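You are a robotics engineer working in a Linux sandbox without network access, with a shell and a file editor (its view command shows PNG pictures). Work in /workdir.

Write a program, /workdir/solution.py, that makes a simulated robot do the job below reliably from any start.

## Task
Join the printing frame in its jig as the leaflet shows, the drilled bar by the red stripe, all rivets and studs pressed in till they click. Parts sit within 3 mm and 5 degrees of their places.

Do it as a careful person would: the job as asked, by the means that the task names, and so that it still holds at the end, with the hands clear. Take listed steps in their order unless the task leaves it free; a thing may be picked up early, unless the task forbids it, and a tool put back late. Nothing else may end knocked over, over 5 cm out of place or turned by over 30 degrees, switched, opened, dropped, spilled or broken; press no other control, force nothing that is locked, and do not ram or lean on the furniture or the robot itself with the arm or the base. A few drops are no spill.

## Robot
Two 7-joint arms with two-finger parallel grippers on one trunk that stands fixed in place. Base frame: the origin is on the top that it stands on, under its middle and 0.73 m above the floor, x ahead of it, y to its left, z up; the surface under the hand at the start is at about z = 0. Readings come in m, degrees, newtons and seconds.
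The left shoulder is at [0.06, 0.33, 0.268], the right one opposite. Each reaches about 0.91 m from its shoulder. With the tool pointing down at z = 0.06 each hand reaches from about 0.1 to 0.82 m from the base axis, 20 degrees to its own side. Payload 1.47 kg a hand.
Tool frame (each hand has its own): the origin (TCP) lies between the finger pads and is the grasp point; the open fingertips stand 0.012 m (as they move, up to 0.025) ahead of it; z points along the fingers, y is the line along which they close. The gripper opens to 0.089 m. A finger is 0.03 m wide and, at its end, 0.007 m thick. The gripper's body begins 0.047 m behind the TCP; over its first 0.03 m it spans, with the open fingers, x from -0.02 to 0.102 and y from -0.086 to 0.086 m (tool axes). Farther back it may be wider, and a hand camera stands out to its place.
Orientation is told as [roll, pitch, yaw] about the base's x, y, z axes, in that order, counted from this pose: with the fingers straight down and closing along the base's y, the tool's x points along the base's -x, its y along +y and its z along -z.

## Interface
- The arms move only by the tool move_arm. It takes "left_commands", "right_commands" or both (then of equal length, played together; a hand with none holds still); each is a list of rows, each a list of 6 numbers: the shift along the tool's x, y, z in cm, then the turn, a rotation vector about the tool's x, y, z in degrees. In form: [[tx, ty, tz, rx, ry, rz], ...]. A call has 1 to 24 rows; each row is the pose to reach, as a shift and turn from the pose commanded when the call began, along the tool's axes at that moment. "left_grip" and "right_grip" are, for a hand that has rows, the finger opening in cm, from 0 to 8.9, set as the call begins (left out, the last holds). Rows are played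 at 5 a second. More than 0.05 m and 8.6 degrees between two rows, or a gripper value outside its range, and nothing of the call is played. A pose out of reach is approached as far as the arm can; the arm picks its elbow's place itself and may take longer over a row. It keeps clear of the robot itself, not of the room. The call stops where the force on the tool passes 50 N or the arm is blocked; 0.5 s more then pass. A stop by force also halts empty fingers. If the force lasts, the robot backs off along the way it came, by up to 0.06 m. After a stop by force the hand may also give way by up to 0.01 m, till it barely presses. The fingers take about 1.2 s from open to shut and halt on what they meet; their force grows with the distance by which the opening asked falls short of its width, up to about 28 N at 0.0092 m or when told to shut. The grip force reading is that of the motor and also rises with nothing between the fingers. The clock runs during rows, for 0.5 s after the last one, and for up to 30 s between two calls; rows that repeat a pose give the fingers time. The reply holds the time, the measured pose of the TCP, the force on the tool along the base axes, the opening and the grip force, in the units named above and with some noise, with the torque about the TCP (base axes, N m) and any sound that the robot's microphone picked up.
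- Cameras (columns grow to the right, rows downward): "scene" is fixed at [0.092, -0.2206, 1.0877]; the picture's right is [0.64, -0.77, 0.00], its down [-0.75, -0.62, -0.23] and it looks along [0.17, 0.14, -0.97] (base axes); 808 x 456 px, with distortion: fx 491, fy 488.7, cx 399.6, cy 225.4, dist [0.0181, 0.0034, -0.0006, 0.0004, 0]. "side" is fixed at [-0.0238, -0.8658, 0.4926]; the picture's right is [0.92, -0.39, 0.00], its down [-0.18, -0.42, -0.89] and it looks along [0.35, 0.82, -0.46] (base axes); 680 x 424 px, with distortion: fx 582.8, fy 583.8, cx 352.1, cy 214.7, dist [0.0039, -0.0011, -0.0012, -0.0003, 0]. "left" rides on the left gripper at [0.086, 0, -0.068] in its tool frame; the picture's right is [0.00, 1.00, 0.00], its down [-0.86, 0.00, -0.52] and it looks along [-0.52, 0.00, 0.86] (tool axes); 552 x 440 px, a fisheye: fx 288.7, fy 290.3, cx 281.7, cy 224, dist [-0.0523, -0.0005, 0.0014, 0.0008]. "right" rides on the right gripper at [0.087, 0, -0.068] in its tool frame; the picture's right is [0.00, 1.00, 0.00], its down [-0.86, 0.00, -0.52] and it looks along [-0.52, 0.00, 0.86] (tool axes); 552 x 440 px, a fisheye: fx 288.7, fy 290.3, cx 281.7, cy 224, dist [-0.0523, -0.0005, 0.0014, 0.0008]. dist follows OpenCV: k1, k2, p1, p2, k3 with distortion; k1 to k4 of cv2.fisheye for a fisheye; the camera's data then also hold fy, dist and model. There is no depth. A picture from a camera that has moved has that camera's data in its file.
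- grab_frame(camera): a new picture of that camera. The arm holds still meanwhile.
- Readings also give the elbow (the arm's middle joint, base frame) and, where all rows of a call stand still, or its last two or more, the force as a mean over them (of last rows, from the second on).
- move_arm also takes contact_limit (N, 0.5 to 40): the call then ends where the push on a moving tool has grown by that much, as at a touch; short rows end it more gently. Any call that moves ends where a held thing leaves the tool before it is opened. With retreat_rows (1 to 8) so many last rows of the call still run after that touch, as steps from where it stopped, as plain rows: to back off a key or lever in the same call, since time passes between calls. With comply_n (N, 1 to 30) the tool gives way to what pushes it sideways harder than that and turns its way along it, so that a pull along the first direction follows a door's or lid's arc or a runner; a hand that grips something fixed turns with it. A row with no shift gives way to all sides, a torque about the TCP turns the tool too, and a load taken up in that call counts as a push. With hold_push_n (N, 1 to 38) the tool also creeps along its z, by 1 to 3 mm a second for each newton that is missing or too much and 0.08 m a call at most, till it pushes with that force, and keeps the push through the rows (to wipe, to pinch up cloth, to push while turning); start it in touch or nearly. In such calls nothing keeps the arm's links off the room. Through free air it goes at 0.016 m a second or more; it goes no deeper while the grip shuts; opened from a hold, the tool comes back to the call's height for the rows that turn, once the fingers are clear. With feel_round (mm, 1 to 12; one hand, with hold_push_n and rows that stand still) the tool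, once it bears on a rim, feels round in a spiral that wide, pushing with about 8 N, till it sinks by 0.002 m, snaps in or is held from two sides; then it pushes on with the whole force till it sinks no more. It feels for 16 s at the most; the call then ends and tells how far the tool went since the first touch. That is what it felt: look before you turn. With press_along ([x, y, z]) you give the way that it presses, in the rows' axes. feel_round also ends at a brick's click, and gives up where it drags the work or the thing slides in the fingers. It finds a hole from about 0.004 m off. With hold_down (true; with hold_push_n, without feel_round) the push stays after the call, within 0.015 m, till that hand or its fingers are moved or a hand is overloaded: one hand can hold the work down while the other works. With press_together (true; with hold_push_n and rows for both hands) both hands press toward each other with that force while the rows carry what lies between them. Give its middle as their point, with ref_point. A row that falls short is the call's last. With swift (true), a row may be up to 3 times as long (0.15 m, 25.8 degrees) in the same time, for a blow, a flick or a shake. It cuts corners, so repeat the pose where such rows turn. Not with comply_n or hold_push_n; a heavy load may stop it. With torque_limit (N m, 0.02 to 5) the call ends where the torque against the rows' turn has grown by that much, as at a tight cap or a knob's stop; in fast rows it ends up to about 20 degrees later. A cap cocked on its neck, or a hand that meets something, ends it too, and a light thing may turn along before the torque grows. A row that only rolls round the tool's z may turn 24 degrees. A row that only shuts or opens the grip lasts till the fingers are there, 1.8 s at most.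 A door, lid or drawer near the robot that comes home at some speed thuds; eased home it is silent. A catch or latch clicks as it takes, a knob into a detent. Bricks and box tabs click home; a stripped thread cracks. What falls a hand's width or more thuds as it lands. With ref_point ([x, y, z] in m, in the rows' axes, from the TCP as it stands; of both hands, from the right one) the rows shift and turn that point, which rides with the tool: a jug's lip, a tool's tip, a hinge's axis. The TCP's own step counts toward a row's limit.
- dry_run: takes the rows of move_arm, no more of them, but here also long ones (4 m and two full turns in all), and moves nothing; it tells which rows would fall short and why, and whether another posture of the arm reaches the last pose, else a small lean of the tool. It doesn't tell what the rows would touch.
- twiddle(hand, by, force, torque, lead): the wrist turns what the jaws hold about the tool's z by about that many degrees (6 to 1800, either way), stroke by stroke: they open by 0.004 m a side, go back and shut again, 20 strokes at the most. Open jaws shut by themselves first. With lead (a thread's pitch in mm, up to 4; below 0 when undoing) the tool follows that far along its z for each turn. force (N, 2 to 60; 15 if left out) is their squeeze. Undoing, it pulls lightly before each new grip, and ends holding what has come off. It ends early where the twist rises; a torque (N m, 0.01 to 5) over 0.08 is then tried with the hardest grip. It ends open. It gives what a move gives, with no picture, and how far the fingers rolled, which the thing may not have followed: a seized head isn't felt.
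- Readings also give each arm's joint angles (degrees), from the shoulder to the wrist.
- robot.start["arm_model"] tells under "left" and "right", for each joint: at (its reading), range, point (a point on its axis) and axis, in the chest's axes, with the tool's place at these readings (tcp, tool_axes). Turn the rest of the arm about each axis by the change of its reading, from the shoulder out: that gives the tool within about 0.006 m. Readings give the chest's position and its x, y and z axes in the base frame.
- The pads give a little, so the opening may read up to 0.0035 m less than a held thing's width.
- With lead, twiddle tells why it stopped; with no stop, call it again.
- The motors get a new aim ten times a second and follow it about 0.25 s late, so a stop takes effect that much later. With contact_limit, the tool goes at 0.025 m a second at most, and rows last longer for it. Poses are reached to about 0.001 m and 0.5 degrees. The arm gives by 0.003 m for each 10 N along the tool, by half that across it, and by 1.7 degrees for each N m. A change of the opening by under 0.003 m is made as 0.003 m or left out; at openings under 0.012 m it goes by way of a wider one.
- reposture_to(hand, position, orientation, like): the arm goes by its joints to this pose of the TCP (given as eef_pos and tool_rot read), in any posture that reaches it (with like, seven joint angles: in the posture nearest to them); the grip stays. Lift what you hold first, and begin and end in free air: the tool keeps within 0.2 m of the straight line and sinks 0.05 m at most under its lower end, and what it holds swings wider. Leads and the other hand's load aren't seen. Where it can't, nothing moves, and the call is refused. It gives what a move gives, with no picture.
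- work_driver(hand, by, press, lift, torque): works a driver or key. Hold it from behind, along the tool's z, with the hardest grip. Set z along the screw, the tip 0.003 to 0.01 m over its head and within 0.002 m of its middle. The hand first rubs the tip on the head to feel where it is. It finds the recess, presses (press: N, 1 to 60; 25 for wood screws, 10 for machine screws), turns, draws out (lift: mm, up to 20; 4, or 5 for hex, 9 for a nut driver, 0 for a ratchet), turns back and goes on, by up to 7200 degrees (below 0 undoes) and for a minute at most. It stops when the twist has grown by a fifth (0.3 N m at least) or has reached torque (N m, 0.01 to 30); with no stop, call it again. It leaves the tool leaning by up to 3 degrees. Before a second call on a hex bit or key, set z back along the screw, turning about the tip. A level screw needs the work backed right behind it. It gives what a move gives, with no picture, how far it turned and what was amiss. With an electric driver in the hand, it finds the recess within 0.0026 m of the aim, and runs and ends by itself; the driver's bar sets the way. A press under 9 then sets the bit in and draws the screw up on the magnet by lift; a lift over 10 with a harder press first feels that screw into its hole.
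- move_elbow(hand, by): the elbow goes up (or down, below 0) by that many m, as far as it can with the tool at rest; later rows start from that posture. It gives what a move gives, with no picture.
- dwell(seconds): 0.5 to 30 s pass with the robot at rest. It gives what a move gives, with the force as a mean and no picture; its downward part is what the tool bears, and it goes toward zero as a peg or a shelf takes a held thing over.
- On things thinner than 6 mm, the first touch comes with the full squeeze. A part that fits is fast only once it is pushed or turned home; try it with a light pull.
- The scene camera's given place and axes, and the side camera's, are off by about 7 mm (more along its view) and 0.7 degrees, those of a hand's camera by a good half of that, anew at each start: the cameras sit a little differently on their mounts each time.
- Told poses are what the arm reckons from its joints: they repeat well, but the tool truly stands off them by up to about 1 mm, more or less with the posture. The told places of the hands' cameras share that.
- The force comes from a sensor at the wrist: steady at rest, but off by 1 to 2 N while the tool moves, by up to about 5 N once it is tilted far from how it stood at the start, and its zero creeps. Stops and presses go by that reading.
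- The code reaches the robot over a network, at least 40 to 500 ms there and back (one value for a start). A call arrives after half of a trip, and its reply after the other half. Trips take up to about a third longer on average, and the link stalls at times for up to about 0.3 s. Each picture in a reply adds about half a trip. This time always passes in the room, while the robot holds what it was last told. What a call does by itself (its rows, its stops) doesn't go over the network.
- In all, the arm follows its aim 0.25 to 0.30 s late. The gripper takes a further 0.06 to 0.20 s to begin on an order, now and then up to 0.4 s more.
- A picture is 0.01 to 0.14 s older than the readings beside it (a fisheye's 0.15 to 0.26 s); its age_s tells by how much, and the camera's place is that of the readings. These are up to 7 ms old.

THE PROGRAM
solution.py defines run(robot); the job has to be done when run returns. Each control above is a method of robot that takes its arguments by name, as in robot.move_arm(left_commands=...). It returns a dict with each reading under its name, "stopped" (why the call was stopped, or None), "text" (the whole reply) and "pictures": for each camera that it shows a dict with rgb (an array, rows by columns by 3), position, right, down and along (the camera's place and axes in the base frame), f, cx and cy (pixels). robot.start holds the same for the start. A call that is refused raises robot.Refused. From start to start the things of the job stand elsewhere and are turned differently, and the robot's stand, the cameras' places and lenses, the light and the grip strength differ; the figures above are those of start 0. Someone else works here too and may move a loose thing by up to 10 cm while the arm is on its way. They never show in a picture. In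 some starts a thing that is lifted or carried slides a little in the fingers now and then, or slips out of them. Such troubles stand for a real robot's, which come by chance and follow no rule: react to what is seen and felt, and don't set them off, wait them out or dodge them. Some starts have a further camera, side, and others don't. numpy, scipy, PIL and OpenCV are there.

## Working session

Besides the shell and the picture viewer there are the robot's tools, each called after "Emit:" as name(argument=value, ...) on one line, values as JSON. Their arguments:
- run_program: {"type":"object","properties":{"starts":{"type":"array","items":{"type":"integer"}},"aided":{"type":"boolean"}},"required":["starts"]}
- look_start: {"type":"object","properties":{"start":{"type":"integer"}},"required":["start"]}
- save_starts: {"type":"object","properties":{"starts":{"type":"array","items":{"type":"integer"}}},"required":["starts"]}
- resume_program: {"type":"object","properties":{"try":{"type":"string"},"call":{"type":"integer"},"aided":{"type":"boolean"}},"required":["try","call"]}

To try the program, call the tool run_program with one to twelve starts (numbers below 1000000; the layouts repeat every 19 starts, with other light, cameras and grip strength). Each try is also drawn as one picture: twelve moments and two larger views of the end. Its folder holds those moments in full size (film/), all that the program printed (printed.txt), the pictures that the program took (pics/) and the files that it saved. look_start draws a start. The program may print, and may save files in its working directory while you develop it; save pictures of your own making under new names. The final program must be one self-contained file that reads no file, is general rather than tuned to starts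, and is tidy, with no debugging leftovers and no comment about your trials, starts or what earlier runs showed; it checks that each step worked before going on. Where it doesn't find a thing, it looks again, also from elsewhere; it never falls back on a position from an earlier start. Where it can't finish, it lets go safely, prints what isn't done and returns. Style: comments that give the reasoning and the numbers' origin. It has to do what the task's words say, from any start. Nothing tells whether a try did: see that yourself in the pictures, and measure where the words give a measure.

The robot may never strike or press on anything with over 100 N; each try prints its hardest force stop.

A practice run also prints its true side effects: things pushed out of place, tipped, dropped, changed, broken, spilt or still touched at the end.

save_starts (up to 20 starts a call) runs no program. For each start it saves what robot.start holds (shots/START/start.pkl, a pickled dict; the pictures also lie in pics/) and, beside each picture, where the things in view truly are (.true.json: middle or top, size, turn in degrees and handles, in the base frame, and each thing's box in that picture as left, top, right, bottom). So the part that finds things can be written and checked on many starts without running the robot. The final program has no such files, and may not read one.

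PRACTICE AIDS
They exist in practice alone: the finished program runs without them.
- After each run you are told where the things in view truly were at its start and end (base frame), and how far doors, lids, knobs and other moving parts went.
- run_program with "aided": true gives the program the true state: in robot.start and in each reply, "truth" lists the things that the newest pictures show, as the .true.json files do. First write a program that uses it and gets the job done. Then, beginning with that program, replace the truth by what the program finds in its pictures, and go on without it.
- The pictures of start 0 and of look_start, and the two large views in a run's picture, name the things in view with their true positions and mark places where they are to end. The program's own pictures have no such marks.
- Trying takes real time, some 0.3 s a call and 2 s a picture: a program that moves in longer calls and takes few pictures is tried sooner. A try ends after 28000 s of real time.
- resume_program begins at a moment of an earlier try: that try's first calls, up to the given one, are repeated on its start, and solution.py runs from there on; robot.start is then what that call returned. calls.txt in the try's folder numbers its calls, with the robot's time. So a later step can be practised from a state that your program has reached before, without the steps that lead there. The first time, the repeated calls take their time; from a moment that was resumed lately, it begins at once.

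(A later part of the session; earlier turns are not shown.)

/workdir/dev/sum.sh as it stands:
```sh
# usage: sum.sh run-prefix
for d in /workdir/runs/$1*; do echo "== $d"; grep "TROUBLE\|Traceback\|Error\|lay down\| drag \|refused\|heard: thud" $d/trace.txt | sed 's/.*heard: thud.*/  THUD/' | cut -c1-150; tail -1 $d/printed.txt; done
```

Emit:
run_program(starts=[66,67,68,69,70,71,72,73,74,75,76,77])

```text
start 66: the program ran to its end; ended at 944 s after 514 calls; force stops 0; side effects: none; picture: runs/019_start66/film.png
truly, at the start (base frame, m): frame jig middle [0.338, -0.009, 0.015], turned -173.0 degrees; short bar middle [0.289, 0.399, 0.021], turned 10.0 degrees; drilled long bar middle [0.299, 0.342, 0.021], turned 10.0 degrees; short bar middle [0.309, 0.285, 0.021], turned 10.0 degrees; plain long bar middle [0.32, 0.228, 0.021], turned 10.0 degrees; black push rivet middle [0.285, -0.167, 0.016], turned 155.0 degrees; black push rivet middle [0.301, -0.33, 0.012], turned -105.0 degrees; black push rivet middle [0.345, -0.227, 0.028], turned -89.0 degrees; black push rivet middle [0.397, -0.364, 0.007], turned 134.0 degrees; red register stud middle [0.41, -0.225, 0.036], turned -89.0 degrees; red register stud middle [0.411, -0.285, 0.036], turned -89.0 degrees; rivet board middle [0.346, -0.257, 0.017], turned -89.0 degrees; frame leaflet middle [0.637, 0.031, 0.133], turned -96.0 degrees; timber board middle [0.307, 0.314, 0.009], turned -80.0 degrees
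truly, at the end (base frame, m): frame jig middle [0.338, -0.009, 0.015], turned -173.0 degrees; short bar middle [0.455, 0.005, 0.024], turned 97.0 degrees; drilled long bar middle [0.351, -0.101, 0.024], turned 7.0 degrees; short bar middle [0.222, -0.024, 0.024], turned -83.0 degrees; plain long bar middle [0.327, 0.082, 0.024], turned 7.0 degrees; black push rivet middle [0.211, 0.068, 0.031], turned -49.0 degrees; black push rivet middle [0.467, -0.086, 0.031], turned 91.0 degrees; black push rivet middle [0.234, -0.116, 0.031], turned -41.0 degrees; black push rivet middle [0.443, 0.097, 0.031], turned -69.0 degrees; red register stud middle [0.4, -0.095, 0.039], turned -163.0 degrees; red register stud middle [0.301, -0.107, 0.039], turned -143.0 degrees; timber board middle [0.307, 0.314, 0.009], turned -80.0 degrees; rivet board middle [0.346, -0.257, 0.017], turned -89.0 degrees
The frame is joined.

start 67: the program ran to its end; ended at 807 s after 424 calls; force stops 0; side effects: none; picture: runs/019_start67/film.png
truly, at the start (base frame, m): frame jig middle [0.358, -0.061, 0.015], turned -90.0 degrees; short bar middle [0.314, 0.367, 0.019], turned -172.0 degrees; drilled long bar middle [0.372, 0.271, 0.021], turned -2.0 degrees; short bar middle [0.369, 0.213, 0.021], turned -2.0 degrees; plain long bar middle [0.348, 0.15, 0.021], turned 173.0 degrees; black push rivet middle [0.322, -0.237, 0.007], turned 103.0 degrees; black push rivet middle [0.364, -0.411, 0.028], turned -105.0 degrees; black push rivet middle [0.394, -0.271, 0.007], turned -24.0 degrees; black push rivet middle [0.427, -0.428, 0.028], turned -105.0 degrees; red register stud middle [0.505, -0.387, 0.036], turned -105.0 degrees; red register stud middle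 [0.489, -0.445, 0.036], turned -105.0 degrees; rivet board middle [0.435, -0.399, 0.017], turned -105.0 degrees; frame leaflet middle [0.64, -0.052, 0.133], turned -90.0 degrees; timber board middle [0.374, 0.242, 0.009], turned -92.0 degrees
truly, at the end (base frame, m): frame jig middle [0.358, -0.061, 0.015], turned -90.0 degrees; short bar middle [0.359, 0.056, 0.024], turned 180.0 degrees; drilled long bar middle [0.451, -0.061, 0.024], turned 90.0 degrees; short bar middle [0.358, -0.178, 0.024], turned 180.0 degrees; plain long bar middle [0.267, -0.06, 0.024], turned 90.0 degrees; black push rivet middle [0.267, -0.177, 0.031], turned -13.0 degrees; black push rivet middle [0.267, 0.057, 0.031], turned -15.0 degrees; black push rivet middle [0.451, 0.056, 0.031], turned -88.0 degrees; black push rivet middle [0.451, -0.178, 0.031], turned 164.0 degrees; red register stud middle [0.451, -0.011, 0.039], turned -75.0 degrees; red register stud middle [0.451, -0.111, 0.039], turned -55.0 degrees; rivet board middle [0.435, -0.399, 0.017], turned -105.0 degrees; timber board middle [0.374, 0.242, 0.009], turned -92.0 degrees
The frame is joined.

start 68: the program ran to its end; ended at 1032 s after 530 calls; force stops 0; side effects: none; picture: runs/019_start68/film.png
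truly, at the start (base frame, m): frame jig middle [0.358, -0.061, 0.015], turned -90.0 degrees; short bar middle [0.301, 0.333, 0.021], turned 2.0 degrees; drilled long bar middle [0.34, 0.259, 0.021], turned 5.0 degrees; short bar middle [0.345, 0.202, 0.021], turned 5.0 degrees; plain long bar middle [0.35, 0.144, 0.021], turned 5.0 degrees; black push rivet middle [0.292, -0.303, 0.028], turned -104.0 degrees; black push rivet middle [0.298, -0.402, 0.016], turned 143.0 degrees; black push rivet middle [0.365, -0.228, 0.007], turned 132.0 degrees; black push rivet middle [0.328, -0.442, 0.007], turned 35.0 degrees; red register stud middle [0.419, -0.334, 0.036], turned -104.0 degrees; red register stud middle [0.404, -0.392, 0.036], turned -104.0 degrees; frame leaflet middle [0.629, -0.118, 0.133], turned -95.0 degrees; timber board middle [0.346, 0.231, 0.009], turned -85.0 degrees; rivet board middle [0.348, -0.348, 0.017], turned -104.0 degrees
truly, at the end (base frame, m): frame jig middle [0.358, -0.061, 0.015], turned -90.0 degrees; short bar middle [0.359, 0.057, 0.024], turned 0.0 degrees; drilled long bar middle [0.451, -0.06, 0.024], turned 90.0 degrees; short bar middle [0.359, -0.178, 0.024], turned 180.0 degrees; plain long bar middle [0.267, -0.06, 0.024], turned -90.0 degrees; black push rivet middle [0.451, -0.177, 0.031], turned -91.0 degrees; black push rivet middle [0.267, -0.177, 0.031], turned 19.0 degrees; black push rivet middle [0.267, 0.057, 0.031], turned -141.0 degrees; black push rivet middle [0.451, 0.057, 0.031], turned 150.0 degrees; red register stud middle [0.451, -0.01, 0.039], turned -54.0 degrees; red register stud middle [0.451, -0.11, 0.039], turned -152.0 degrees; rivet board middle [0.348, -0.348, 0.017], turned -104.0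 degrees; timber board middle [0.346, 0.231, 0.009], turned -85.0 degrees
The frame is joined.

start 69: the program ran to its end; ended at 1053 s after 556 calls; force stops 0; side effects: none; picture: runs/019_start69/film.png
truly, at the start (base frame, m): frame jig middle [0.308, -0.011, 0.015], turned -90.0 degrees; short bar middle [0.257, 0.435, 0.013], turned 180.0 degrees; drilled long bar middle [0.289, 0.311, 0.021], turned -2.0 degrees; short bar middle [0.287, 0.253, 0.021], turned -2.0 degrees; plain long bar middle [0.284, 0.195, 0.021], turned -2.0 degrees; black push rivet middle [0.259, -0.222, 0.007], turned -166.0 degrees; black push rivet middle [0.257, -0.406, 0.007], turned -115.0 degrees; black push rivet middle [0.361, -0.225, 0.007], turned 43.0 degrees; black push rivet middle [0.351, -0.383, 0.016], turned 179.0 degrees; red register stud middle [0.398, -0.294, 0.036], turned -94.0 degrees; red register stud middle [0.394, -0.354, 0.036], turned -94.0 degrees; rivet board middle [0.331, -0.32, 0.017], turned -94.0 degrees; frame leaflet middle [0.594, -0.005, 0.133], turned -96.0 degrees; timber board middle [0.291, 0.282, 0.009], turned -92.0 degrees
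truly, at the end (base frame, m): frame jig middle [0.308, -0.011, 0.015], turned -90.0 degrees; short bar middle [0.309, 0.106, 0.024], turned 180.0 degrees; drilled long bar middle [0.401, -0.012, 0.024], turned 90.0 degrees; short bar middle [0.309, -0.128, 0.024], turned 180.0 degrees; plain long bar middle [0.217, -0.01, 0.024], turned 90.0 degrees; black push rivet middle [0.401, -0.129, 0.031], turned 89.0 degrees; black push rivet middle [0.401, 0.105, 0.031], turned -67.0 degrees; black push rivet middle [0.217, 0.107, 0.031], turned -61.0 degrees; black push rivet middle [0.217, -0.127, 0.031], turned 27.0 degrees; red register stud middle [0.401, 0.038, 0.039], turned 177.0 degrees; red register stud middle [0.401, -0.062, 0.039], turned -63.0 degrees; rivet board middle [0.331, -0.32, 0.017], turned -94.0 degrees; timber board middle [0.291, 0.282, 0.009], turned -92.0 degrees
The frame is joined.

start 70: the program ran to its end; ended at 767 s after 412 calls; force stops 0; side effects: none; picture: runs/019_start70/film.png
truly, at the start (base frame, m): frame jig middle [0.308, -0.011, 0.015], turned -90.0 degrees; short bar middle [0.284, 0.398, 0.021], turned 9.0 degrees; drilled long bar middle [0.292, 0.341, 0.021], turned 9.0 degrees; short bar middle [0.301, 0.284, 0.021], turned 9.0 degrees; plain long bar middle [0.31, 0.226, 0.021], turned 9.0 degrees; black push rivet middle [0.255, -0.197, 0.007], turned -94.0 degrees; black push rivet middle [0.272, -0.342, 0.028], turned -119.0 degrees; black push rivet middle [0.298, -0.191, 0.007], turned 80.0 degrees; black push rivet middle [0.329, -0.374, 0.028], turned -119.0 degrees; red register stud middle [0.415, -0.354, 0.036], turned -119.0 degrees; red register stud middle [0.385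, -0.406, 0.036], turned -119.0 degrees; frame leaflet middle [0.591, 0.029, 0.133], turned -84.0 degrees; rivet board middle [0.343, -0.348, 0.017], turned -119.0 degrees; timber board middle [0.3, 0.313, 0.009], turned -81.0 degrees
truly, at the end (base frame, m): frame jig middle [0.308, -0.011, 0.015], turned -90.0 degrees; short bar middle [0.309, 0.107, 0.024], turned 0.0 degrees; drilled long bar middle [0.401, -0.011, 0.024], turned 90.0 degrees; short bar middle [0.309, -0.128, 0.024], turned 0.0 degrees; plain long bar middle [0.217, -0.01, 0.024], turned 90.0 degrees; black push rivet middle [0.217, -0.127, 0.031], turned 11.0 degrees; black push rivet middle [0.217, 0.107, 0.031], turned -129.0 degrees; black push rivet middle [0.401, 0.106, 0.031], turned -66.0 degrees; black push rivet middle [0.401, -0.128, 0.031], turned 151.0 degrees; red register stud middle [0.401, 0.039, 0.039], turned -148.0 degrees; red register stud middle [0.401, -0.061, 0.039], turned -141.0 degrees; rivet board middle [0.343, -0.348, 0.017], turned -119.0 degrees; timber board middle [0.3, 0.313, 0.009], turned -81.0 degrees
The frame is joined.

start 71: the program ran to its end; ended at 1084 s after 552 calls; force stops 0; side effects: none; picture: runs/019_start71/film.png
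truly, at the start (base frame, m): frame jig middle [0.318, -0.082, 0.015], turned 92.0 degrees; short bar middle [0.352, 0.303, 0.021], turned -4.0 degrees; drilled long bar middle [0.348, 0.245, 0.021], turned -4.0 degrees; short bar middle [0.345, 0.187, 0.021], turned -4.0 degrees; plain long bar middle [0.341, 0.129, 0.021], turned -4.0 degrees; black push rivet middle [0.333, -0.31, 0.028], turned -89.0 degrees; black push rivet middle [0.324, -0.414, 0.011], turned -87.0 degrees; black push rivet middle [0.378, -0.245, 0.007], turned -135.0 degrees; black push rivet middle [0.343, -0.478, 0.007], turned -92.0 degrees; red register stud middle [0.463, -0.307, 0.036], turned -89.0 degrees; red register stud middle [0.464, -0.367, 0.036], turned -89.0 degrees; rivet board middle [0.398, -0.338, 0.017], turned -89.0 degrees; frame leaflet middle [0.646, -0.033, 0.133], turned -96.0 degrees; timber board middle [0.349, 0.216, 0.009], turned -94.0 degrees
truly, at the end (base frame, m): frame jig middle [0.318, -0.082, 0.015], turned 92.0 degrees; short bar middle [0.322, -0.199, 0.024], turned -178.0 degrees; drilled long bar middle [0.226, -0.084, 0.024], turned -88.0 degrees; short bar middle [0.315, 0.036, 0.024], turned 2.0 degrees; plain long bar middle [0.411, -0.078, 0.024], turned 92.0 degrees; black push rivet middle [0.222, 0.033, 0.031], turned -117.0 degrees; black push rivet middle [0.23, -0.201, 0.031], turned -36.0 degrees; black push rivet middle [0.407, 0.038, 0.031], turned -8.0 degrees; black push rivet middle [0.414, -0.195, 0.031], turned 110.0 degrees; red register stud middle [0.228, -0.134, 0.039], turned 52.0 degrees; red register stud middle [0.225, -0.034, 0.039], turned 83.0 degrees; rivet board middle [0.398, -0.339, 0.017], turned -89.0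 degrees; timber board middle [0.349, 0.216, 0.009], turned -94.0 degrees
third rivet: the rivet isn't where it was
The frame is joined.

start 72: the program ran to its end; ended at 941 s after 541 calls; force stops 0; side effects: none; picture: runs/019_start72/film.png
truly, at the start (base frame, m): frame jig middle [0.281, -0.032, 0.015], turned -108.0 degrees; short bar middle [0.241, 0.417, 0.02], turned 161.0 degrees; drilled long bar middle [0.305, 0.322, 0.021], turned -1.0 degrees; short bar middle [0.338, 0.264, 0.021], turned -2.0 degrees; plain long bar middle [0.302, 0.206, 0.021], turned -1.0 degrees; black push rivet middle [0.305, -0.297, 0.012], turned 84.0 degrees; black push rivet middle [0.316, -0.402, 0.028], turned -81.0 degrees; black push rivet middle [0.389, -0.294, 0.016], turned -17.0 degrees; black push rivet middle [0.358, -0.434, 0.015], turned -50.0 degrees; red register stud middle [0.435, -0.322, 0.036], turned -81.0 degrees; red register stud middle [0.444, -0.381, 0.036], turned -81.0 degrees; frame leaflet middle [0.579, 0.024, 0.133], turned -92.0 degrees; rivet board middle [0.375, -0.362, 0.017], turned -81.0 degrees; timber board middle [0.307, 0.293, 0.009], turned -91.0 degrees
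truly, at the end (base frame, m): frame jig middle [0.281, -0.032, 0.015], turned -108.0 degrees; short bar middle [0.318, 0.079, 0.024], turned 162.0 degrees; drilled long bar middle [0.37, -0.06, 0.024], turned 72.0 degrees; short bar middle [0.246, -0.143, 0.024], turned 162.0 degrees; plain long bar middle [0.195, -0.004, 0.024], turned 72.0 degrees; black push rivet middle [0.406, 0.052, 0.031], turned 163.0 degrees; black push rivet middle [0.334, -0.171, 0.031], turned -68.0 degrees; black push rivet middle [0.159, -0.115, 0.031], turned 19.0 degrees; black push rivet middle [0.231, 0.108, 0.031], turned -4.0 degrees; red register stud middle [0.385, -0.012, 0.039], turned -169.0 degrees; red register stud middle [0.354, -0.107, 0.039], turned -48.0 degrees; rivet board middle [0.375, -0.362, 0.017], turned -81.0 degrees; timber board middle [0.307, 0.293, 0.009], turned -91.0 degrees
truly, parts that move: white proof box lid turns from 90 (shut) to 0 (open) degrees: 0 at the start, 0 to 0 on the way, 0 at the end; white proof box back wall turns from 90 (shut) to 0 (open) degrees: -0 at the start, -0 to -0 on the way, -0 at the end; white proof box left side turns from 90 (shut) to 0 (open) degrees: 0 at the start, 0 to 0 on the way, 0 at the end; white proof box left back ear turns from 90 (shut) to 0 (open) degrees: 0 at the start, 0 to 0 on the way, 0 at the end
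second short bar: the short bar doesn't go down into its place
The frame is joined.

start 73: the program ran to its end; ended at 824 s after 446 calls; force stops 0; side effects: none; picture: runs/019_start73/film.png
truly, at the start (base frame, m): frame jig middle [0.308, -0.011, 0.015], turned -90.0 degrees; short bar middle [0.357, 0.412, 0.021], turned -32.0 degrees; drilled long bar middle [0.294, 0.341, 0.021], turned -11.0 degrees; short bar middle [0.283, 0.284, 0.021], turned -11.0 degrees; plain long bar middle [0.272, 0.227, 0.021], turned -11.0 degrees; black push rivet middle [0.322, -0.284, 0.016], turned 1.0 degrees; black push rivet middle [0.285, -0.43, 0.007], turned 22.0 degrees; black push rivet middle [0.339, -0.207, 0.007], turned -89.0 degrees; black push rivet middle [0.354, -0.386, 0.028], turned -104.0 degrees; red register stud middle [0.432, -0.344, 0.036], turned -104.0 degrees; red register stud middle [0.417, -0.402, 0.036], turned -104.0 degrees; frame leaflet middle [0.583, -0.016, 0.133], turned -85.0 degrees; rivet board middle [0.361, -0.357, 0.017], turned -104.0 degrees; timber board middle [0.291, 0.312, 0.009], turned -101.0 degrees
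truly, at the end (base frame, m): frame jig middle [0.308, -0.011, 0.015], turned -90.0 degrees; short bar middle [0.309, 0.106, 0.024], turned 180.0 degrees; drilled long bar middle [0.401, -0.01, 0.024], turned 90.0 degrees; short bar middle [0.309, -0.128, 0.024], turned 180.0 degrees; plain long bar middle [0.217, -0.01, 0.024], turned 90.0 degrees; black push rivet middle [0.217, -0.127, 0.031], turned 13.0 degrees; black push rivet middle [0.401, 0.107, 0.031], turned 154.0 degrees; black push rivet middle [0.217, 0.107, 0.031], turned -24.0 degrees; black push rivet middle [0.401, -0.127, 0.031], turned -133.0 degrees; red register stud middle [0.401, 0.04, 0.039], turned 40.0 degrees; red register stud middle [0.401, -0.06, 0.039], turned 105.0 degrees; rivet board middle [0.361, -0.357, 0.017], turned -104.0 degrees; timber board middle [0.291, 0.312, 0.009], turned -101.0 degrees
truly, parts that move: white proof box lid flap turns from 90 (shut) to 0 (open) degrees: 0 at the start, 0 to 0 on the way, 0 at the end; white proof box lid turns from 90 (shut) to 0 (open) degrees: 0 at the start, 0 to 0 on the way, 0 at the end; white proof box back wall turns from 90 (shut) to 0 (open) degrees: -0 at the start, -0 to -0 on the way, -0 at the end; white proof box left side turns from 90 (shut) to 0 (open) degrees: 0 at the start, 0 to 0 on the way, 0 at the end; white proof box left back ear turns from 90 (shut) to 0 (open) degrees: 0 at the start, 0 to 0 on the way, 0 at the end
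The frame is joined.

start 74: the program ran to its end; ended at 847 s after 480 calls; force stops 0; side effects: none; picture: runs/019_start74/film.png
truly, at the start (base frame, m): frame jig middle [0.308, -0.011, 0.015], turned -90.0 degrees; short bar middle [0.277, 0.418, 0.021], turned -4.0 degrees; drilled long bar middle [0.288, 0.337, 0.021], turned -13.0 degrees; short bar middle [0.276, 0.281, 0.021], turned -13.0 degrees; plain long bar middle [0.263, 0.224, 0.021], turned -13.0 degrees; black push rivet middle [0.313, -0.314, 0.028], turned -118.0 degrees; black push rivet middle [0.259, -0.405, 0.011], turned -124.0 degrees; black push rivet middle [0.272, -0.208, 0.007], turned 72.0 degrees; black push rivet middle [0.353, -0.437, 0.016], turned 175.0 degrees; red register stud middle [0.428, -0.375, 0.036], turned -118.0 degrees; red register stud middle [0.4, -0.428, 0.036], turned -118.0 degrees; frame leaflet middle [0.59, 0.021, 0.133], turned -84.0 degrees; rivet board middle [0.357, -0.371, 0.017], turned -118.0 degrees; timber board middle [0.285, 0.308, 0.009], turned -103.0 degrees
truly, at the end (base frame, m): frame jig middle [0.308, -0.011, 0.015], turned -90.0 degrees; short bar middle [0.309, 0.106, 0.024], turned 0.0 degrees; drilled long bar middle [0.401, -0.011, 0.024], turned 90.0 degrees; short bar middle [0.309, -0.128, 0.024], turned 0.0 degrees; plain long bar middle [0.217, -0.011, 0.024], turned 90.0 degrees; black push rivet middle [0.401, -0.128, 0.031], turned -88.0 degrees; black push rivet middle [0.401, 0.106, 0.031], turned -73.0 degrees; black push rivet middle [0.217, 0.106, 0.031], turned -33.0 degrees; black push rivet middle [0.217, -0.128, 0.031], turned 51.0 degrees; red register stud middle [0.401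, 0.039, 0.039], turned 128.0 degrees; red register stud middle [0.401, -0.061, 0.039], turned 33.0 degrees; rivet board middle [0.357, -0.371, 0.017], turned -118.0 degrees; timber board middle [0.285, 0.308, 0.009], turned -103.0 degrees
The frame is joined.

start 75: the program ran to its end; ended at 1017 s after 491 calls; force stops 0; side effects: none; picture: runs/019_start75/film.png
truly, at the start (base frame, m): frame jig middle [0.308, -0.011, 0.015], turned -90.0 degrees; short bar middle [0.315, 0.413, 0.019], turned -150.0 degrees; drilled long bar middle [0.291, 0.311, 0.021], turned 5.0 degrees; short bar middle [0.296, 0.254, 0.021], turned 5.0 degrees; plain long bar middle [0.302, 0.196, 0.021], turned 5.0 degrees; black push rivet middle [0.258, -0.199, 0.007], turned -44.0 degrees; black push rivet middle [0.233, -0.381, 0.016], turned 138.0 degrees; black push rivet middle [0.286, -0.203, 0.007], turned -134.0 degrees; black push rivet middle [0.279, -0.386, 0.016], turned -39.0 degrees; red register stud middle [0.354, -0.294, 0.036], turned -92.0 degrees; red register stud middle [0.352, -0.354, 0.036], turned -92.0 degrees; frame leaflet middle [0.588, 0.029, 0.133], turned -82.0 degrees; rivet board middle [0.288, -0.322, 0.017], turned -92.0 degrees; timber board middle [0.297, 0.283, 0.009], turned -85.0 degrees
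truly, at the end (base frame, m): frame jig middle [0.308, -0.011, 0.015], turned -90.0 degrees; short bar middle [0.309, 0.106, 0.024], turned 180.0 degrees; drilled long bar middle [0.401, -0.011, 0.024], turned 90.0 degrees; short bar middle [0.309, -0.128, 0.024], turned 0.0 degrees; plain long bar middle [0.217, -0.01, 0.024], turned 90.0 degrees; black push rivet middle [0.217, 0.107, 0.031], turned -5.0 degrees; black push rivet middle [0.217, -0.127, 0.031], turned 3.0 degrees; black push rivet middle [0.401, -0.128, 0.031], turned 107.0 degrees; black push rivet middle [0.401, 0.106, 0.031], turned -79.0 degrees; red register stud middle [0.401, 0.039, 0.039], turned 177.0 degrees; red register stud middle [0.401, -0.061, 0.039], turned 20.0 degrees; rivet board middle [0.288, -0.322, 0.017], turned -92.0 degrees; timber board middle [0.297, 0.283, 0.009], turned -85.0 degrees
The frame is joined.

start 76: the program ran to its end; ended at 1078 s after 497 calls; force stops 0; side effects: none; picture: runs/019_start76/film.png
truly, at the start (base frame, m): frame jig middle [0.308, -0.011, 0.015], turned -90.0 degrees; short bar middle [0.356, 0.383, 0.021], turned 176.0 degrees; drilled long bar middle [0.31, 0.322, 0.021], turned -2.0 degrees; short bar middle [0.307, 0.264, 0.021], turned -2.0 degrees; plain long bar middle [0.305, 0.206, 0.021], turned -2.0 degrees; black push rivet middle [0.296, -0.226, 0.007], turned 63.0 degrees; black push rivet middle [0.271, -0.378, 0.028], turned -90.0 degrees; black push rivet middle [0.297, -0.196, 0.007], turned 35.0 degrees; black push rivet middle [0.373, -0.432, 0.008], turned -67.0 degrees; red register stud middle [0.401, -0.318, 0.036], turned -90.0 degrees; red register stud middle [0.401,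 -0.378, 0.036], turned -90.0 degrees; frame leaflet middle [0.578, 0.023, 0.133], turned -91.0 degrees; rivet board middle [0.336, -0.348, 0.017], turned -90.0 degrees; timber board middle [0.311, 0.293, 0.009], turned -92.0 degrees
truly, at the end (base frame, m): frame jig middle [0.308, -0.011, 0.015], turned -90.0 degrees; short bar middle [0.309, 0.107, 0.024], turned 180.0 degrees; drilled long bar middle [0.401, -0.01, 0.024], turned 90.0 degrees; short bar middle [0.309, -0.128, 0.024], turned -180.0 degrees; plain long bar middle [0.217, -0.01, 0.024], turned -90.0 degrees; black push rivet middle [0.217, 0.107, 0.031], turned 108.0 degrees; black push rivet middle [0.401, -0.127, 0.031], turned 100.0 degrees; black push rivet middle [0.401, 0.107, 0.031], turned -135.0 degrees; black push rivet middle [0.217, -0.127, 0.031], turned -137.0 degrees; red register stud middle [0.401, 0.04, 0.039], turned 179.0 degrees; red register stud middle [0.401, -0.06, 0.039], turned -61.0 degrees; rivet board middle [0.336, -0.348, 0.017], turned -90.0 degrees; timber board middle [0.311, 0.293, 0.009], turned -92.0 degrees
second short bar: the fingers met something on their way to the short bar
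The frame is joined.

start 77: the program ran to its end; ended at 878 s after 471 calls; force stops 0; side effects: none; picture: runs/019_start77/film.png
truly, at the start (base frame, m): frame jig middle [0.358, -0.061, 0.015], turned -90.0 degrees; short bar middle [0.319, 0.35, 0.021], turned 2.0 degrees; drilled long bar middle [0.297, 0.265, 0.021], turned 178.0 degrees; short bar middle [0.31, 0.211, 0.021], turned 6.0 degrees; plain long bar middle [0.316, 0.153, 0.021], turned 6.0 degrees; black push rivet middle [0.289, -0.249, 0.007], turned 169.0 degrees; black push rivet middle [0.355, -0.479, 0.016], turned 104.0 degrees; black push rivet middle [0.35, -0.25, 0.007], turned 177.0 degrees; black push rivet middle [0.404, -0.467, 0.028], turned -120.0 degrees; red register stud middle [0.491, -0.447, 0.036], turned -120.0 degrees; red register stud middle [0.461, -0.499, 0.036], turned -120.0 degrees; rivet board middle [0.419, -0.441, 0.017], turned -120.0 degrees; frame leaflet middle [0.635, -0.005, 0.133], turned -89.0 degrees; timber board middle [0.31, 0.24, 0.009], turned -84.0 degrees
truly, at the end (base frame, m): frame jig middle [0.358, -0.061, 0.015], turned -90.0 degrees; short bar middle [0.359, -0.178, 0.024], turned -180.0 degrees; drilled long bar middle [0.451, -0.06, 0.024], turned -90.0 degrees; short bar middle [0.359, 0.056, 0.024], turned 0.0 degrees; plain long bar middle [0.267, -0.06, 0.024], turned 90.0 degrees; black push rivet middle [0.267, -0.177, 0.031], turned -44.0 degrees; black push rivet middle [0.267, 0.057, 0.031], turned 6.0 degrees; black push rivet middle [0.451, 0.057, 0.031], turned 133.0 degrees; black push rivet middle [0.451, -0.177, 0.031], turned -90.0 degrees; red register stud middle [0.451, -0.01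, 0.039], turned -111.0 degrees; red register stud middle [0.451, -0.11, 0.039], turned 40.0 degrees; rivet board middle [0.419, -0.441, 0.017], turned -120.0 degrees; timber board middle [0.31, 0.24, 0.009], turned -84.0 degrees
first short bar: the short bar has slipped out of the fingers
The frame is joined.
```

```bash
cd /workdir; sh dev/sum.sh 019; grep -l "proof" shots/*/*/*.true.json shots/*/*.true.json 2>/dev/null | head; ls runs/019_start72 | head -20
```

```text
== /workdir/runs/019_start66
  [refused reposture_to: it found no way there; nothing moved]
  # 276 lay down [370.0, -420.0, 7.7] [-0.49  0.85 -0.21] fall 0.0 tool [-0.03  0.05 -1.  ]
  # 346 lay down [370.0, -420.0, 18.0] [ 0.84 -0.    0.54] fall 6.6 tool [-0.84  0.   -0.54]
  # 375 lay down [400.0, -450.0, 7.6] [ 0.98 -0.   -0.21] fall 0.0 tool [-0.21 -0.   -0.98]
  [refused reposture_to: it found no way there; nothing moved]
The frame is joined.
== /workdir/runs/019_start67
  [refused reposture_to: it found no way there; nothing moved]
  [refused reposture_to: it found no way there; nothing moved]
The frame is joined.
== /workdir/runs/019_start68
  # 272 lay down [550.0, -420.0, 7.7] [-0.49  0.85 -0.21] fall 0.0 tool [ 0.01  0.01 -1.  ]
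  # 388 lay down [550.0, -420.0, 7.7] [-0.49  0.85 -0.21] fall 0.0 tool [ 0.02  0.   -1.  ]
The frame is joined.
== /workdir/runs/019_start69
  # 126 lay down [320.0, 280.0, 26.3] [-0.   -0.57 -0.82] fall 0.0 tool [ 0.    0.82 -0.57]
  # 211 lay down [550.0, -330.0, 7.7] [ 0.98 -0.   -0.21] fall 0.0 tool [ 0.31 -0.   -0.95]
  # 280 lay down [550.0, -330.0, 7.7] [ 0.98 -0.   -0.21] fall 0.0 tool [ 0.05  0.   -1.  ]
  # 352 lay down [340.0, -480.0, 7.7] [-0.98  0.   -0.21] fall 0.0 tool [-0.    0.02 -1.  ]
  # 421 lay down [340.0, -480.0, 7.6] [-0.49  0.85 -0.21] fall 0.0 tool [ 0.01  0.01 -1.  ]
The frame is joined.
== /workdir/runs/019_start70
  [refused reposture_to: it found no way there; nothing moved]
  [refused reposture_to: it found no way there; nothing moved]
  [refused reposture_to: it found no way there; nothing moved]
The frame is joined.
== /workdir/runs/019_start71
  # 265 TROUBLE the rivet isn't where it was
  # 306 lay down [340.0, -510.0, 11.4] [ 0.98 -0.   -0.21] fall 3.8 tool [-0.21 -0.02 -0.98]
  # 333 lay down [400.0, -510.0, 7.7] [ 0.98  0.   -0.21] fall 0.1 tool [-0.21  0.   -0.98]
  [refused reposture_to: it found no way there; nothing moved]
  # 399 lay down [610.0, -300.0, 7.7] [ 0.49  0.85 -0.21] fall 0.0 tool [ 0.02 -0.   -1.  ]
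The frame is joined.
== /workdir/runs/019_start72
  # 155 TROUBLE the short bar doesn't go down into its place
  # 259 lay down [580.0, -360.0, 11.7] [ 0.49  0.85 -0.21] fall 4.0 tool [-0.09 -0.19 -0.98]
  # 284 lay down [610.0, -390.0, 7.7] [ 0.49  0.85 -0.21] fall 0.0 tool [-0.1  -0.18 -0.98]
  [refused reposture_to: it found no way there; nothing moved]
  [refused reposture_to: it found no way there; nothing moved]
  [refused reposture_to: it found no way there; nothing moved]
  [refused reposture_to: it found no way there; nothing moved]
  # 397 lay down [580.0, -300.0, 7.7] [-0.49  0.85 -0.21] fall 0.0 tool [ 0.01  0.01 -1.  ]
The frame is joined.
== /workdir/runs/019_start73
  # 302 lay down [580.0, -330.0, 7.7] [-0.49  0.85 -0.21] fall 0.0 tool [ 0.02  0.   -1.  ]
The frame is joined.
== /workdir/runs/019_start74
  [refused reposture_to: it found no way there; nothing moved]
  # 277 lay down [550.0, -450.0, 7.7] [ 0.49 -0.85 -0.21] fall 0.0 tool [ 0.03 -0.05 -1.  ]
  # 345 lay down [550.0, -450.0, 7.8] [ 0.49  0.85 -0.21] fall 0.2 tool [ 0.02 -0.01 -1.  ]
The frame is joined.
== /workdir/runs/019_start75
  [refused reposture_to: it found no way there; nothing moved]
  # 280 lay down [340.0, -480.0, 8.2] [ 0.98  0.   -0.21] fall 0.6 tool [-0.1   0.02 -0.99]
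  [refused reposture_to: it found no way there; nothing moved]
  # 347 lay down [490.0, -330.0, 7.7] [ 0.49 -0.85 -0.21] fall 0.0 tool [ 0.01  0.02 -1.  ]
  [refused reposture_to: it found no way there; nothing moved]
  [refused reposture_to: it found no way there; nothing moved]
  [refused reposture_to: it found no way there; nothing moved]
  [refused reposture_to: it found no way there; nothing moved]
The frame is joined.
== /workdir/runs/019_start76
  # 123 TROUBLE the fingers met something on their way to the short bar
  # 252 lay down [550.0, -300.0, 7.7] [-0.49  0.85 -0.21] fall 0.0 tool [ 0.02  0.01 -1.  ]
  [refused reposture_to: it found no way there; nothing moved]
  # 362 lay down [550.0, -450.0, 11.7] [-0.49 -0.85 -0.21] fall 4.0 tool [ 0.12  0.17 -0.98]
The frame is joined.
== /workdir/runs/019_start77
  # 102 TROUBLE the short bar has slipped out of the fingers
  # 249 lay down [550.0, -330.0, 7.7] [-0.49  0.85 -0.21] fall 0.0 tool [ 0.03 -0.01 -1.  ]
  [refused reposture_to: it found no way there; nothing moved]
The frame is joined.
calls.txt
ck_0.pkl
ck_116.pkl
ck_155.pkl
ck_179.pkl
ck_240.pkl
ck_265.pkl
ck_290.pkl
ck_334.pkl
ck_378.pkl
ck_403.pkl
ck_450.pkl
ck_488.pkl
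ck_526.pkl
ck_70.pkl
ck_93.pkl
film
film.png
log.pkl
pics
```

View /workdir/runs/019_start72/film.png

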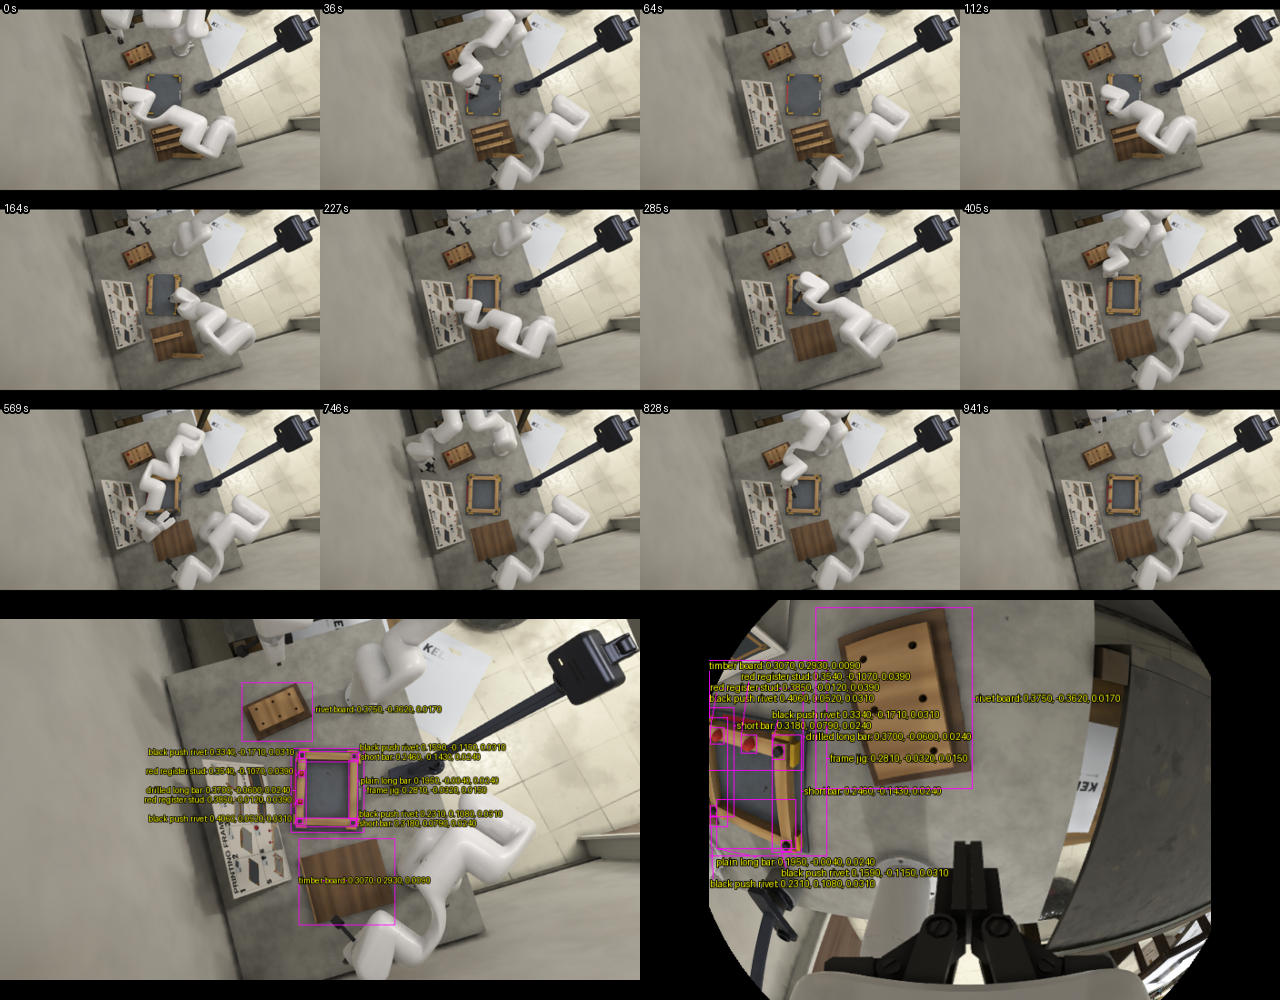

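```bash
cd /workdir && awk '/===== second short bar 1/,/===== first rivet 1/' runs/019_start72/trace.txt | grep "#\|picture" | cut -c1-220
```

```text
  # 116 ===== second short bar 1 t=207
  # 116 take short bar [-11.5, 0.0, 31.4] [0.41 0.   0.91] opening 44.0 tool [-0.33  0.11 -0.94]
  [120 picture 27 left]
  # 120 below [ 1.  -0.5  1.5] [-0.2, -0.6, -0.1] support 0.75
  # 123 width 26.0 of 26.0
  [128 picture 28 left]
  # 128 in hand [-1.5  0.  -1.4] [-0.0, -4.0, 0.0] support 0.65
  # 128 jig [0.4, 0.1, 0.7, 0.2, 0.1, 0.1] support 0.68
  [131 picture 29 left]
  # 131 in hand [ 4.1 -0.1 -1.9] [0.1, -0.3, 0.1] support 0.62
  # 131 jig [-0.0, 0.2, 0.2, 0.3, -0.0, -0.0] support 0.72
  # 133 down out 1.0 aside 0.0 [ 0.8 -0.9  5.5]
  # 137 down out 1.4 aside 0.0 [1.2 0.2 5.3]
  # 141 down out 1.3 aside 1.4 [1.1 1.8 5.1]
  # 145 down out 1.3 aside -1.4 [ 1.  -1.6  5.3]
  # 149 down out 1.5 aside 2.8 [1.  2.9 5.5]
  # 153 down out 1.2 aside -2.8 [ 1.1 -3.1  5.1]
  # 155 TROUBLE the short bar doesn't go down into its place
  # 155 ===== second short bar 2 t=269
  [159 picture 30 left]
  [162 picture 31 left]
  [165 picture 32 left]
  # 165 built drilled long bar [0.4, 0.6, 0.0, -0.0, -0.0, 179.9] support 0.80
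  # 165 built plain long bar [0.1, -0.6, -0.0, -0.0, -0.0, -179.9] support 0.91
  # 165 built first short bar [-0.3, 0.0, 0.0, -0.0, 0.0, 0.1] support 0.81
  [168 picture 33 left]
  # 168 in hand [-4.9  0.1  0.4] [-0.0, -4.2, -0.0] support 0.64
  # 168 jig [0.2, -0.1, 0.6, 0.2, 0.1, -0.0] support 0.60
  [171 picture 34 left]
  # 171 in hand [ 0.3 -0.1 -0. ] [0.0, 0.0, 0.1] support 0.63
  # 171 jig [0.1, 0.3, 0.1, 0.5, -0.0, -0.1] support 0.77
  # 173 down out 1.0 aside 0.0 [ 1.1 -0.2 -0.6]
  # 174 slid [-0.1, -1.0, 0.8, 0.0, 0.0, -0.1]
  [179 picture 35 left]
  # 179 jig [-0.2, 0.0, 0.3, 0.2, 0.0, -0.1] support 0.74
  # 179 built second short bar [0.1, -0.2, -0.0, -0.0, 0.0, -180.0] support 0.92
  # 179 ===== first rivet 1 t=308
```

```bash
cd /workdir && grep -h "# [0-9]* tip\|pressed\|stirred" runs/019*/trace.txt | awk '{print $3,$4,$5}' | sort | uniq -c | sort -rn | head -20; grep -h "# [0-9]* down" runs/019*/trace.txt | awk '{print $4,$5,$6,$7}' | sort | uniq -c | sort -rn | head -20; grep -h "in hand" runs/019*/trace.txt | awk '{print $NF}' | sort -n | head -12 | tr '\n' ' '; echo; grep -h " jig .*support" runs/019*/trace.txt | awk '{print $NF}' | sort -n | head -12 | tr '\n' ' '; echo; grep -h " built .*rivet.*support" runs/019*/trace.txt | awk '{print $NF}' | sort -n | head -12 | tr '\n' ' '; echo;  grep -h " built .*bar.*support" runs/019*/trace.txt | awk '{print $NF}' | sort -n | head -12 | tr '\n' ' '; echo; grep -h " below .*support" runs/019*/trace.txt | awk '{print $NF}' | sort -n | head -12 | tr '\n' ' '
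```

```text
     72 tip (0, 0)
     54 pressed 20 True
     18 pressed 38 True
     18 pressed 20 False
     25 out 1.0 aside 0.0
     24 out -1.5 aside 0.0
      1 out 1.5 aside 2.8
      1 out 1.4 aside 0.0
      1 out 1.3 aside 1.4
      1 out 1.3 aside -1.4
      1 out 1.2 aside -2.8
0.22 0.28 0.31 0.32 0.32 0.34 0.35 0.36 0.36 0.37 0.37 0.37 
0.42 0.46 0.59 0.60 0.60 0.66 0.66 0.67 0.67 0.68 0.68 0.68 
0.42 0.44 0.45 0.46 0.46 0.47 0.47 0.48 0.48 0.48 0.49 0.49 
0.00 0.35 0.38 0.38 0.42 0.43 0.44 0.47 0.53 0.53 0.54 0.55 
0.27 0.45 0.46 0.48 0.48 0.51 0.53 0.55 0.56 0.58 0.60 0.60 
```

```bash
cd /workdir && grep -H -B3 -A3 " built .*bar.*support 0\.[0-4]" runs/019*/trace.txt | grep "#\|picture\|^--" | cut -c1-170; grep -H " jig .*support 0\.[0-4]" runs/019*/trace.txt | cut -c1-170
```

```text
runs/019_start66/trace.txt-  [410 picture 78 right]
runs/019_start66/trace.txt-  # 410 in hand [-0.3 -0.  -0.2] [-0.0, 0.1, -0.0] support 0.49
runs/019_start66/trace.txt-  # 410 jig [-0.5, -0.9, 0.8, 0.4, 0.0, 0.1] support 0.86
runs/019_start66/trace.txt:  # 410 built plain long bar [-0.0, 1.2, -0.0, 0.0, -0.0, -179.9] support 0.00
runs/019_start66/trace.txt-  # 410 built first short bar [0.7, 0.1, 0.0, 0.0, -0.0, 0.0] support 0.86
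runs/019_start66/trace.txt-  # 410 hole [[-0.0, 1.4, -12.1], [-0.1, 0.7, 0.0]]
--
runs/019_start67/trace.txt-  [277 picture 59 right]
runs/019_start67/trace.txt-  # 277 in hand [-0.  -0.  -0.1] [0.0, -0.0, -0.0] support 0.37
runs/019_start67/trace.txt-  # 277 jig [0.3, 0.5, 0.5, -0.1, -0.1, 0.2] support 0.83
runs/019_start67/trace.txt:  # 277 built drilled long bar [0.0, 0.8, 0.0, -0.0, 0.0, -0.2] support 0.44
runs/019_start67/trace.txt-  # 277 built second short bar [0.7, 0.5, -0.0, 0.0, 0.0, -0.1] support 0.83
runs/019_start67/trace.txt-  # 277 hole [[0.5, 0.9, -12.1], [-0.3, 0.7, -0.0]]
--
runs/019_start68/trace.txt-  [352 picture 75 right]
runs/019_start68/trace.txt-  # 352 in hand [-0.2 -0.  -0.1] [-0.0, 0.2, -0.0] support 0.42
runs/019_start68/trace.txt-  # 352 jig [0.1, 1.0, 0.2, -0.1, -0.0, 0.2] support 0.82
runs/019_start68/trace.txt:  # 352 built drilled long bar [-0.0, 0.5, 0.0, 0.0, -0.0, 179.8] support 0.35
runs/019_start68/trace.txt-  # 352 built second short bar [0.4, 0.5, 0.0, 0.0, 0.0, -0.1] support 0.82
runs/019_start68/trace.txt-  # 352 hole [[-0.1, 0.6, -12.1], [-0.3, 0.4, 0.0]]
--
runs/019_start69/trace.txt-  [246 picture 50 right]
runs/019_start69/trace.txt-  # 246 in hand [-0.1 -0.  -0.1] [-0.0, 0.1, -0.0] support 0.47
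runs/019_start69/trace.txt-  # 246 jig [-0.4, 0.5, 0.4, -0.2, 0.1, -0.1] support 0.79
runs/019_start69/trace.txt:  # 246 built drilled long bar [-0.0, 0.6, 0.0, -0.0, 0.0, -0.0] support 0.42
runs/019_start69/trace.txt-  # 246 built first short bar [0.3, -0.8, 0.0, -0.0, 0.0, 0.0] support 0.85
runs/019_start69/trace.txt-  # 246 hole [[-0.3, 0.8, -12.1], [0.7, 0.3, 0.0]]
--
runs/019_start71/trace.txt-  [233 picture 48 right]
runs/019_start71/trace.txt-  # 233 in hand [-0.3 -0.  -0.5] [0.0, -1.1, 0.0] support 0.64
runs/019_start71/trace.txt-  # 233 jig [-0.0, 0.1, -0.3, 0.1, 0.1, -0.1] support 0.83
runs/019_start71/trace.txt:  # 233 built plain long bar [0.0, 1.1, -0.0, -0.0, 0.0, 180.0] support 0.38
runs/019_start71/trace.txt-  # 233 built second short bar [0.9, 0.3, -0.0, -0.0, -0.0, 179.8] support 0.86
runs/019_start71/trace.txt-  # 233 hole [[0.2, 1.2, -12.1], [-0.6, 0.9, -0.0]]
--
runs/019_start72/trace.txt-  [435 picture 79 right]
runs/019_start72/trace.txt-  # 435 in hand [0.2 0.1 0.1] [0.0, 1.4, 0.0] support 0.51
runs/019_start72/trace.txt-  # 435 jig [-0.6, 0.4, 0.0, 0.1, -0.1, 0.2] support 0.79
runs/019_start72/trace.txt:  # 435 built plain long bar [-0.0, 1.1, -0.0, 0.0, 0.0, 180.0] support 0.43
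runs/019_start72/trace.txt-  # 435 built first short bar [0.4, -0.1, 0.0, 0.0, 0.0, 0.0] support 0.74
runs/019_start72/trace.txt-  # 435 hole [[0.8, 1.1, -12.1], [0.2, 0.4, 0.0]]
--
runs/019_start73/trace.txt-  [268 picture 55 right]
runs/019_start73/trace.txt-  # 268 in hand [ 0.2 -0.  -0.1] [0.0, -0.4, 0.0] support 0.54
runs/019_start73/trace.txt-  # 268 jig [-0.6, 0.1, 0.3, -0.3, -0.4, 0.1] support 0.82
runs/019_start73/trace.txt:  # 268 built drilled long bar [-0.0, 0.7, 0.0, -0.0, 0.0, -0.2] support 0.47
runs/019_start73/trace.txt-  # 268 built second short bar [0.7, -0.2, -0.0, 0.0, 0.0, -0.2] support 0.81
runs/019_start73/trace.txt-  # 268 hole [[0.0, 1.0, -12.1], [0.5, 0.7, -0.0]]
--
runs/019_start75/trace.txt-  [312 picture 63 right]
runs/019_start75/trace.txt-  # 312 in hand [-0.4 -0.  -0.2] [-0.0, -0.4, -0.0] support 0.37
runs/019_start75/trace.txt-  # 312 jig [-0.4, -0.0, 0.5, -0.3, -0.1, 0.1] support 0.81
runs/019_start75/trace.txt:  # 312 built drilled long bar [-0.0, 1.0, 0.0, -0.0, 0.0, -179.9] support 0.38
runs/019_start75/trace.txt-  # 312 built second short bar [0.4, 0.4, -0.0, 0.0, 0.0, -0.1] support 0.81
runs/019_start75/trace.txt-  # 312 hole [[-0.1, 0.8, -12.1], [-0.3, 0.4, -0.0]]
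runs/019_start66/trace.txt:  # 141 jig [0.1, -0.6, 0.0, -0.0, 0.0, 0.1] support 0.46
runs/019_start76/trace.txt:  # 160 jig [-0.1, 0.0, 0.0, -0.0, -0.0, -0.0] support 0.42
```

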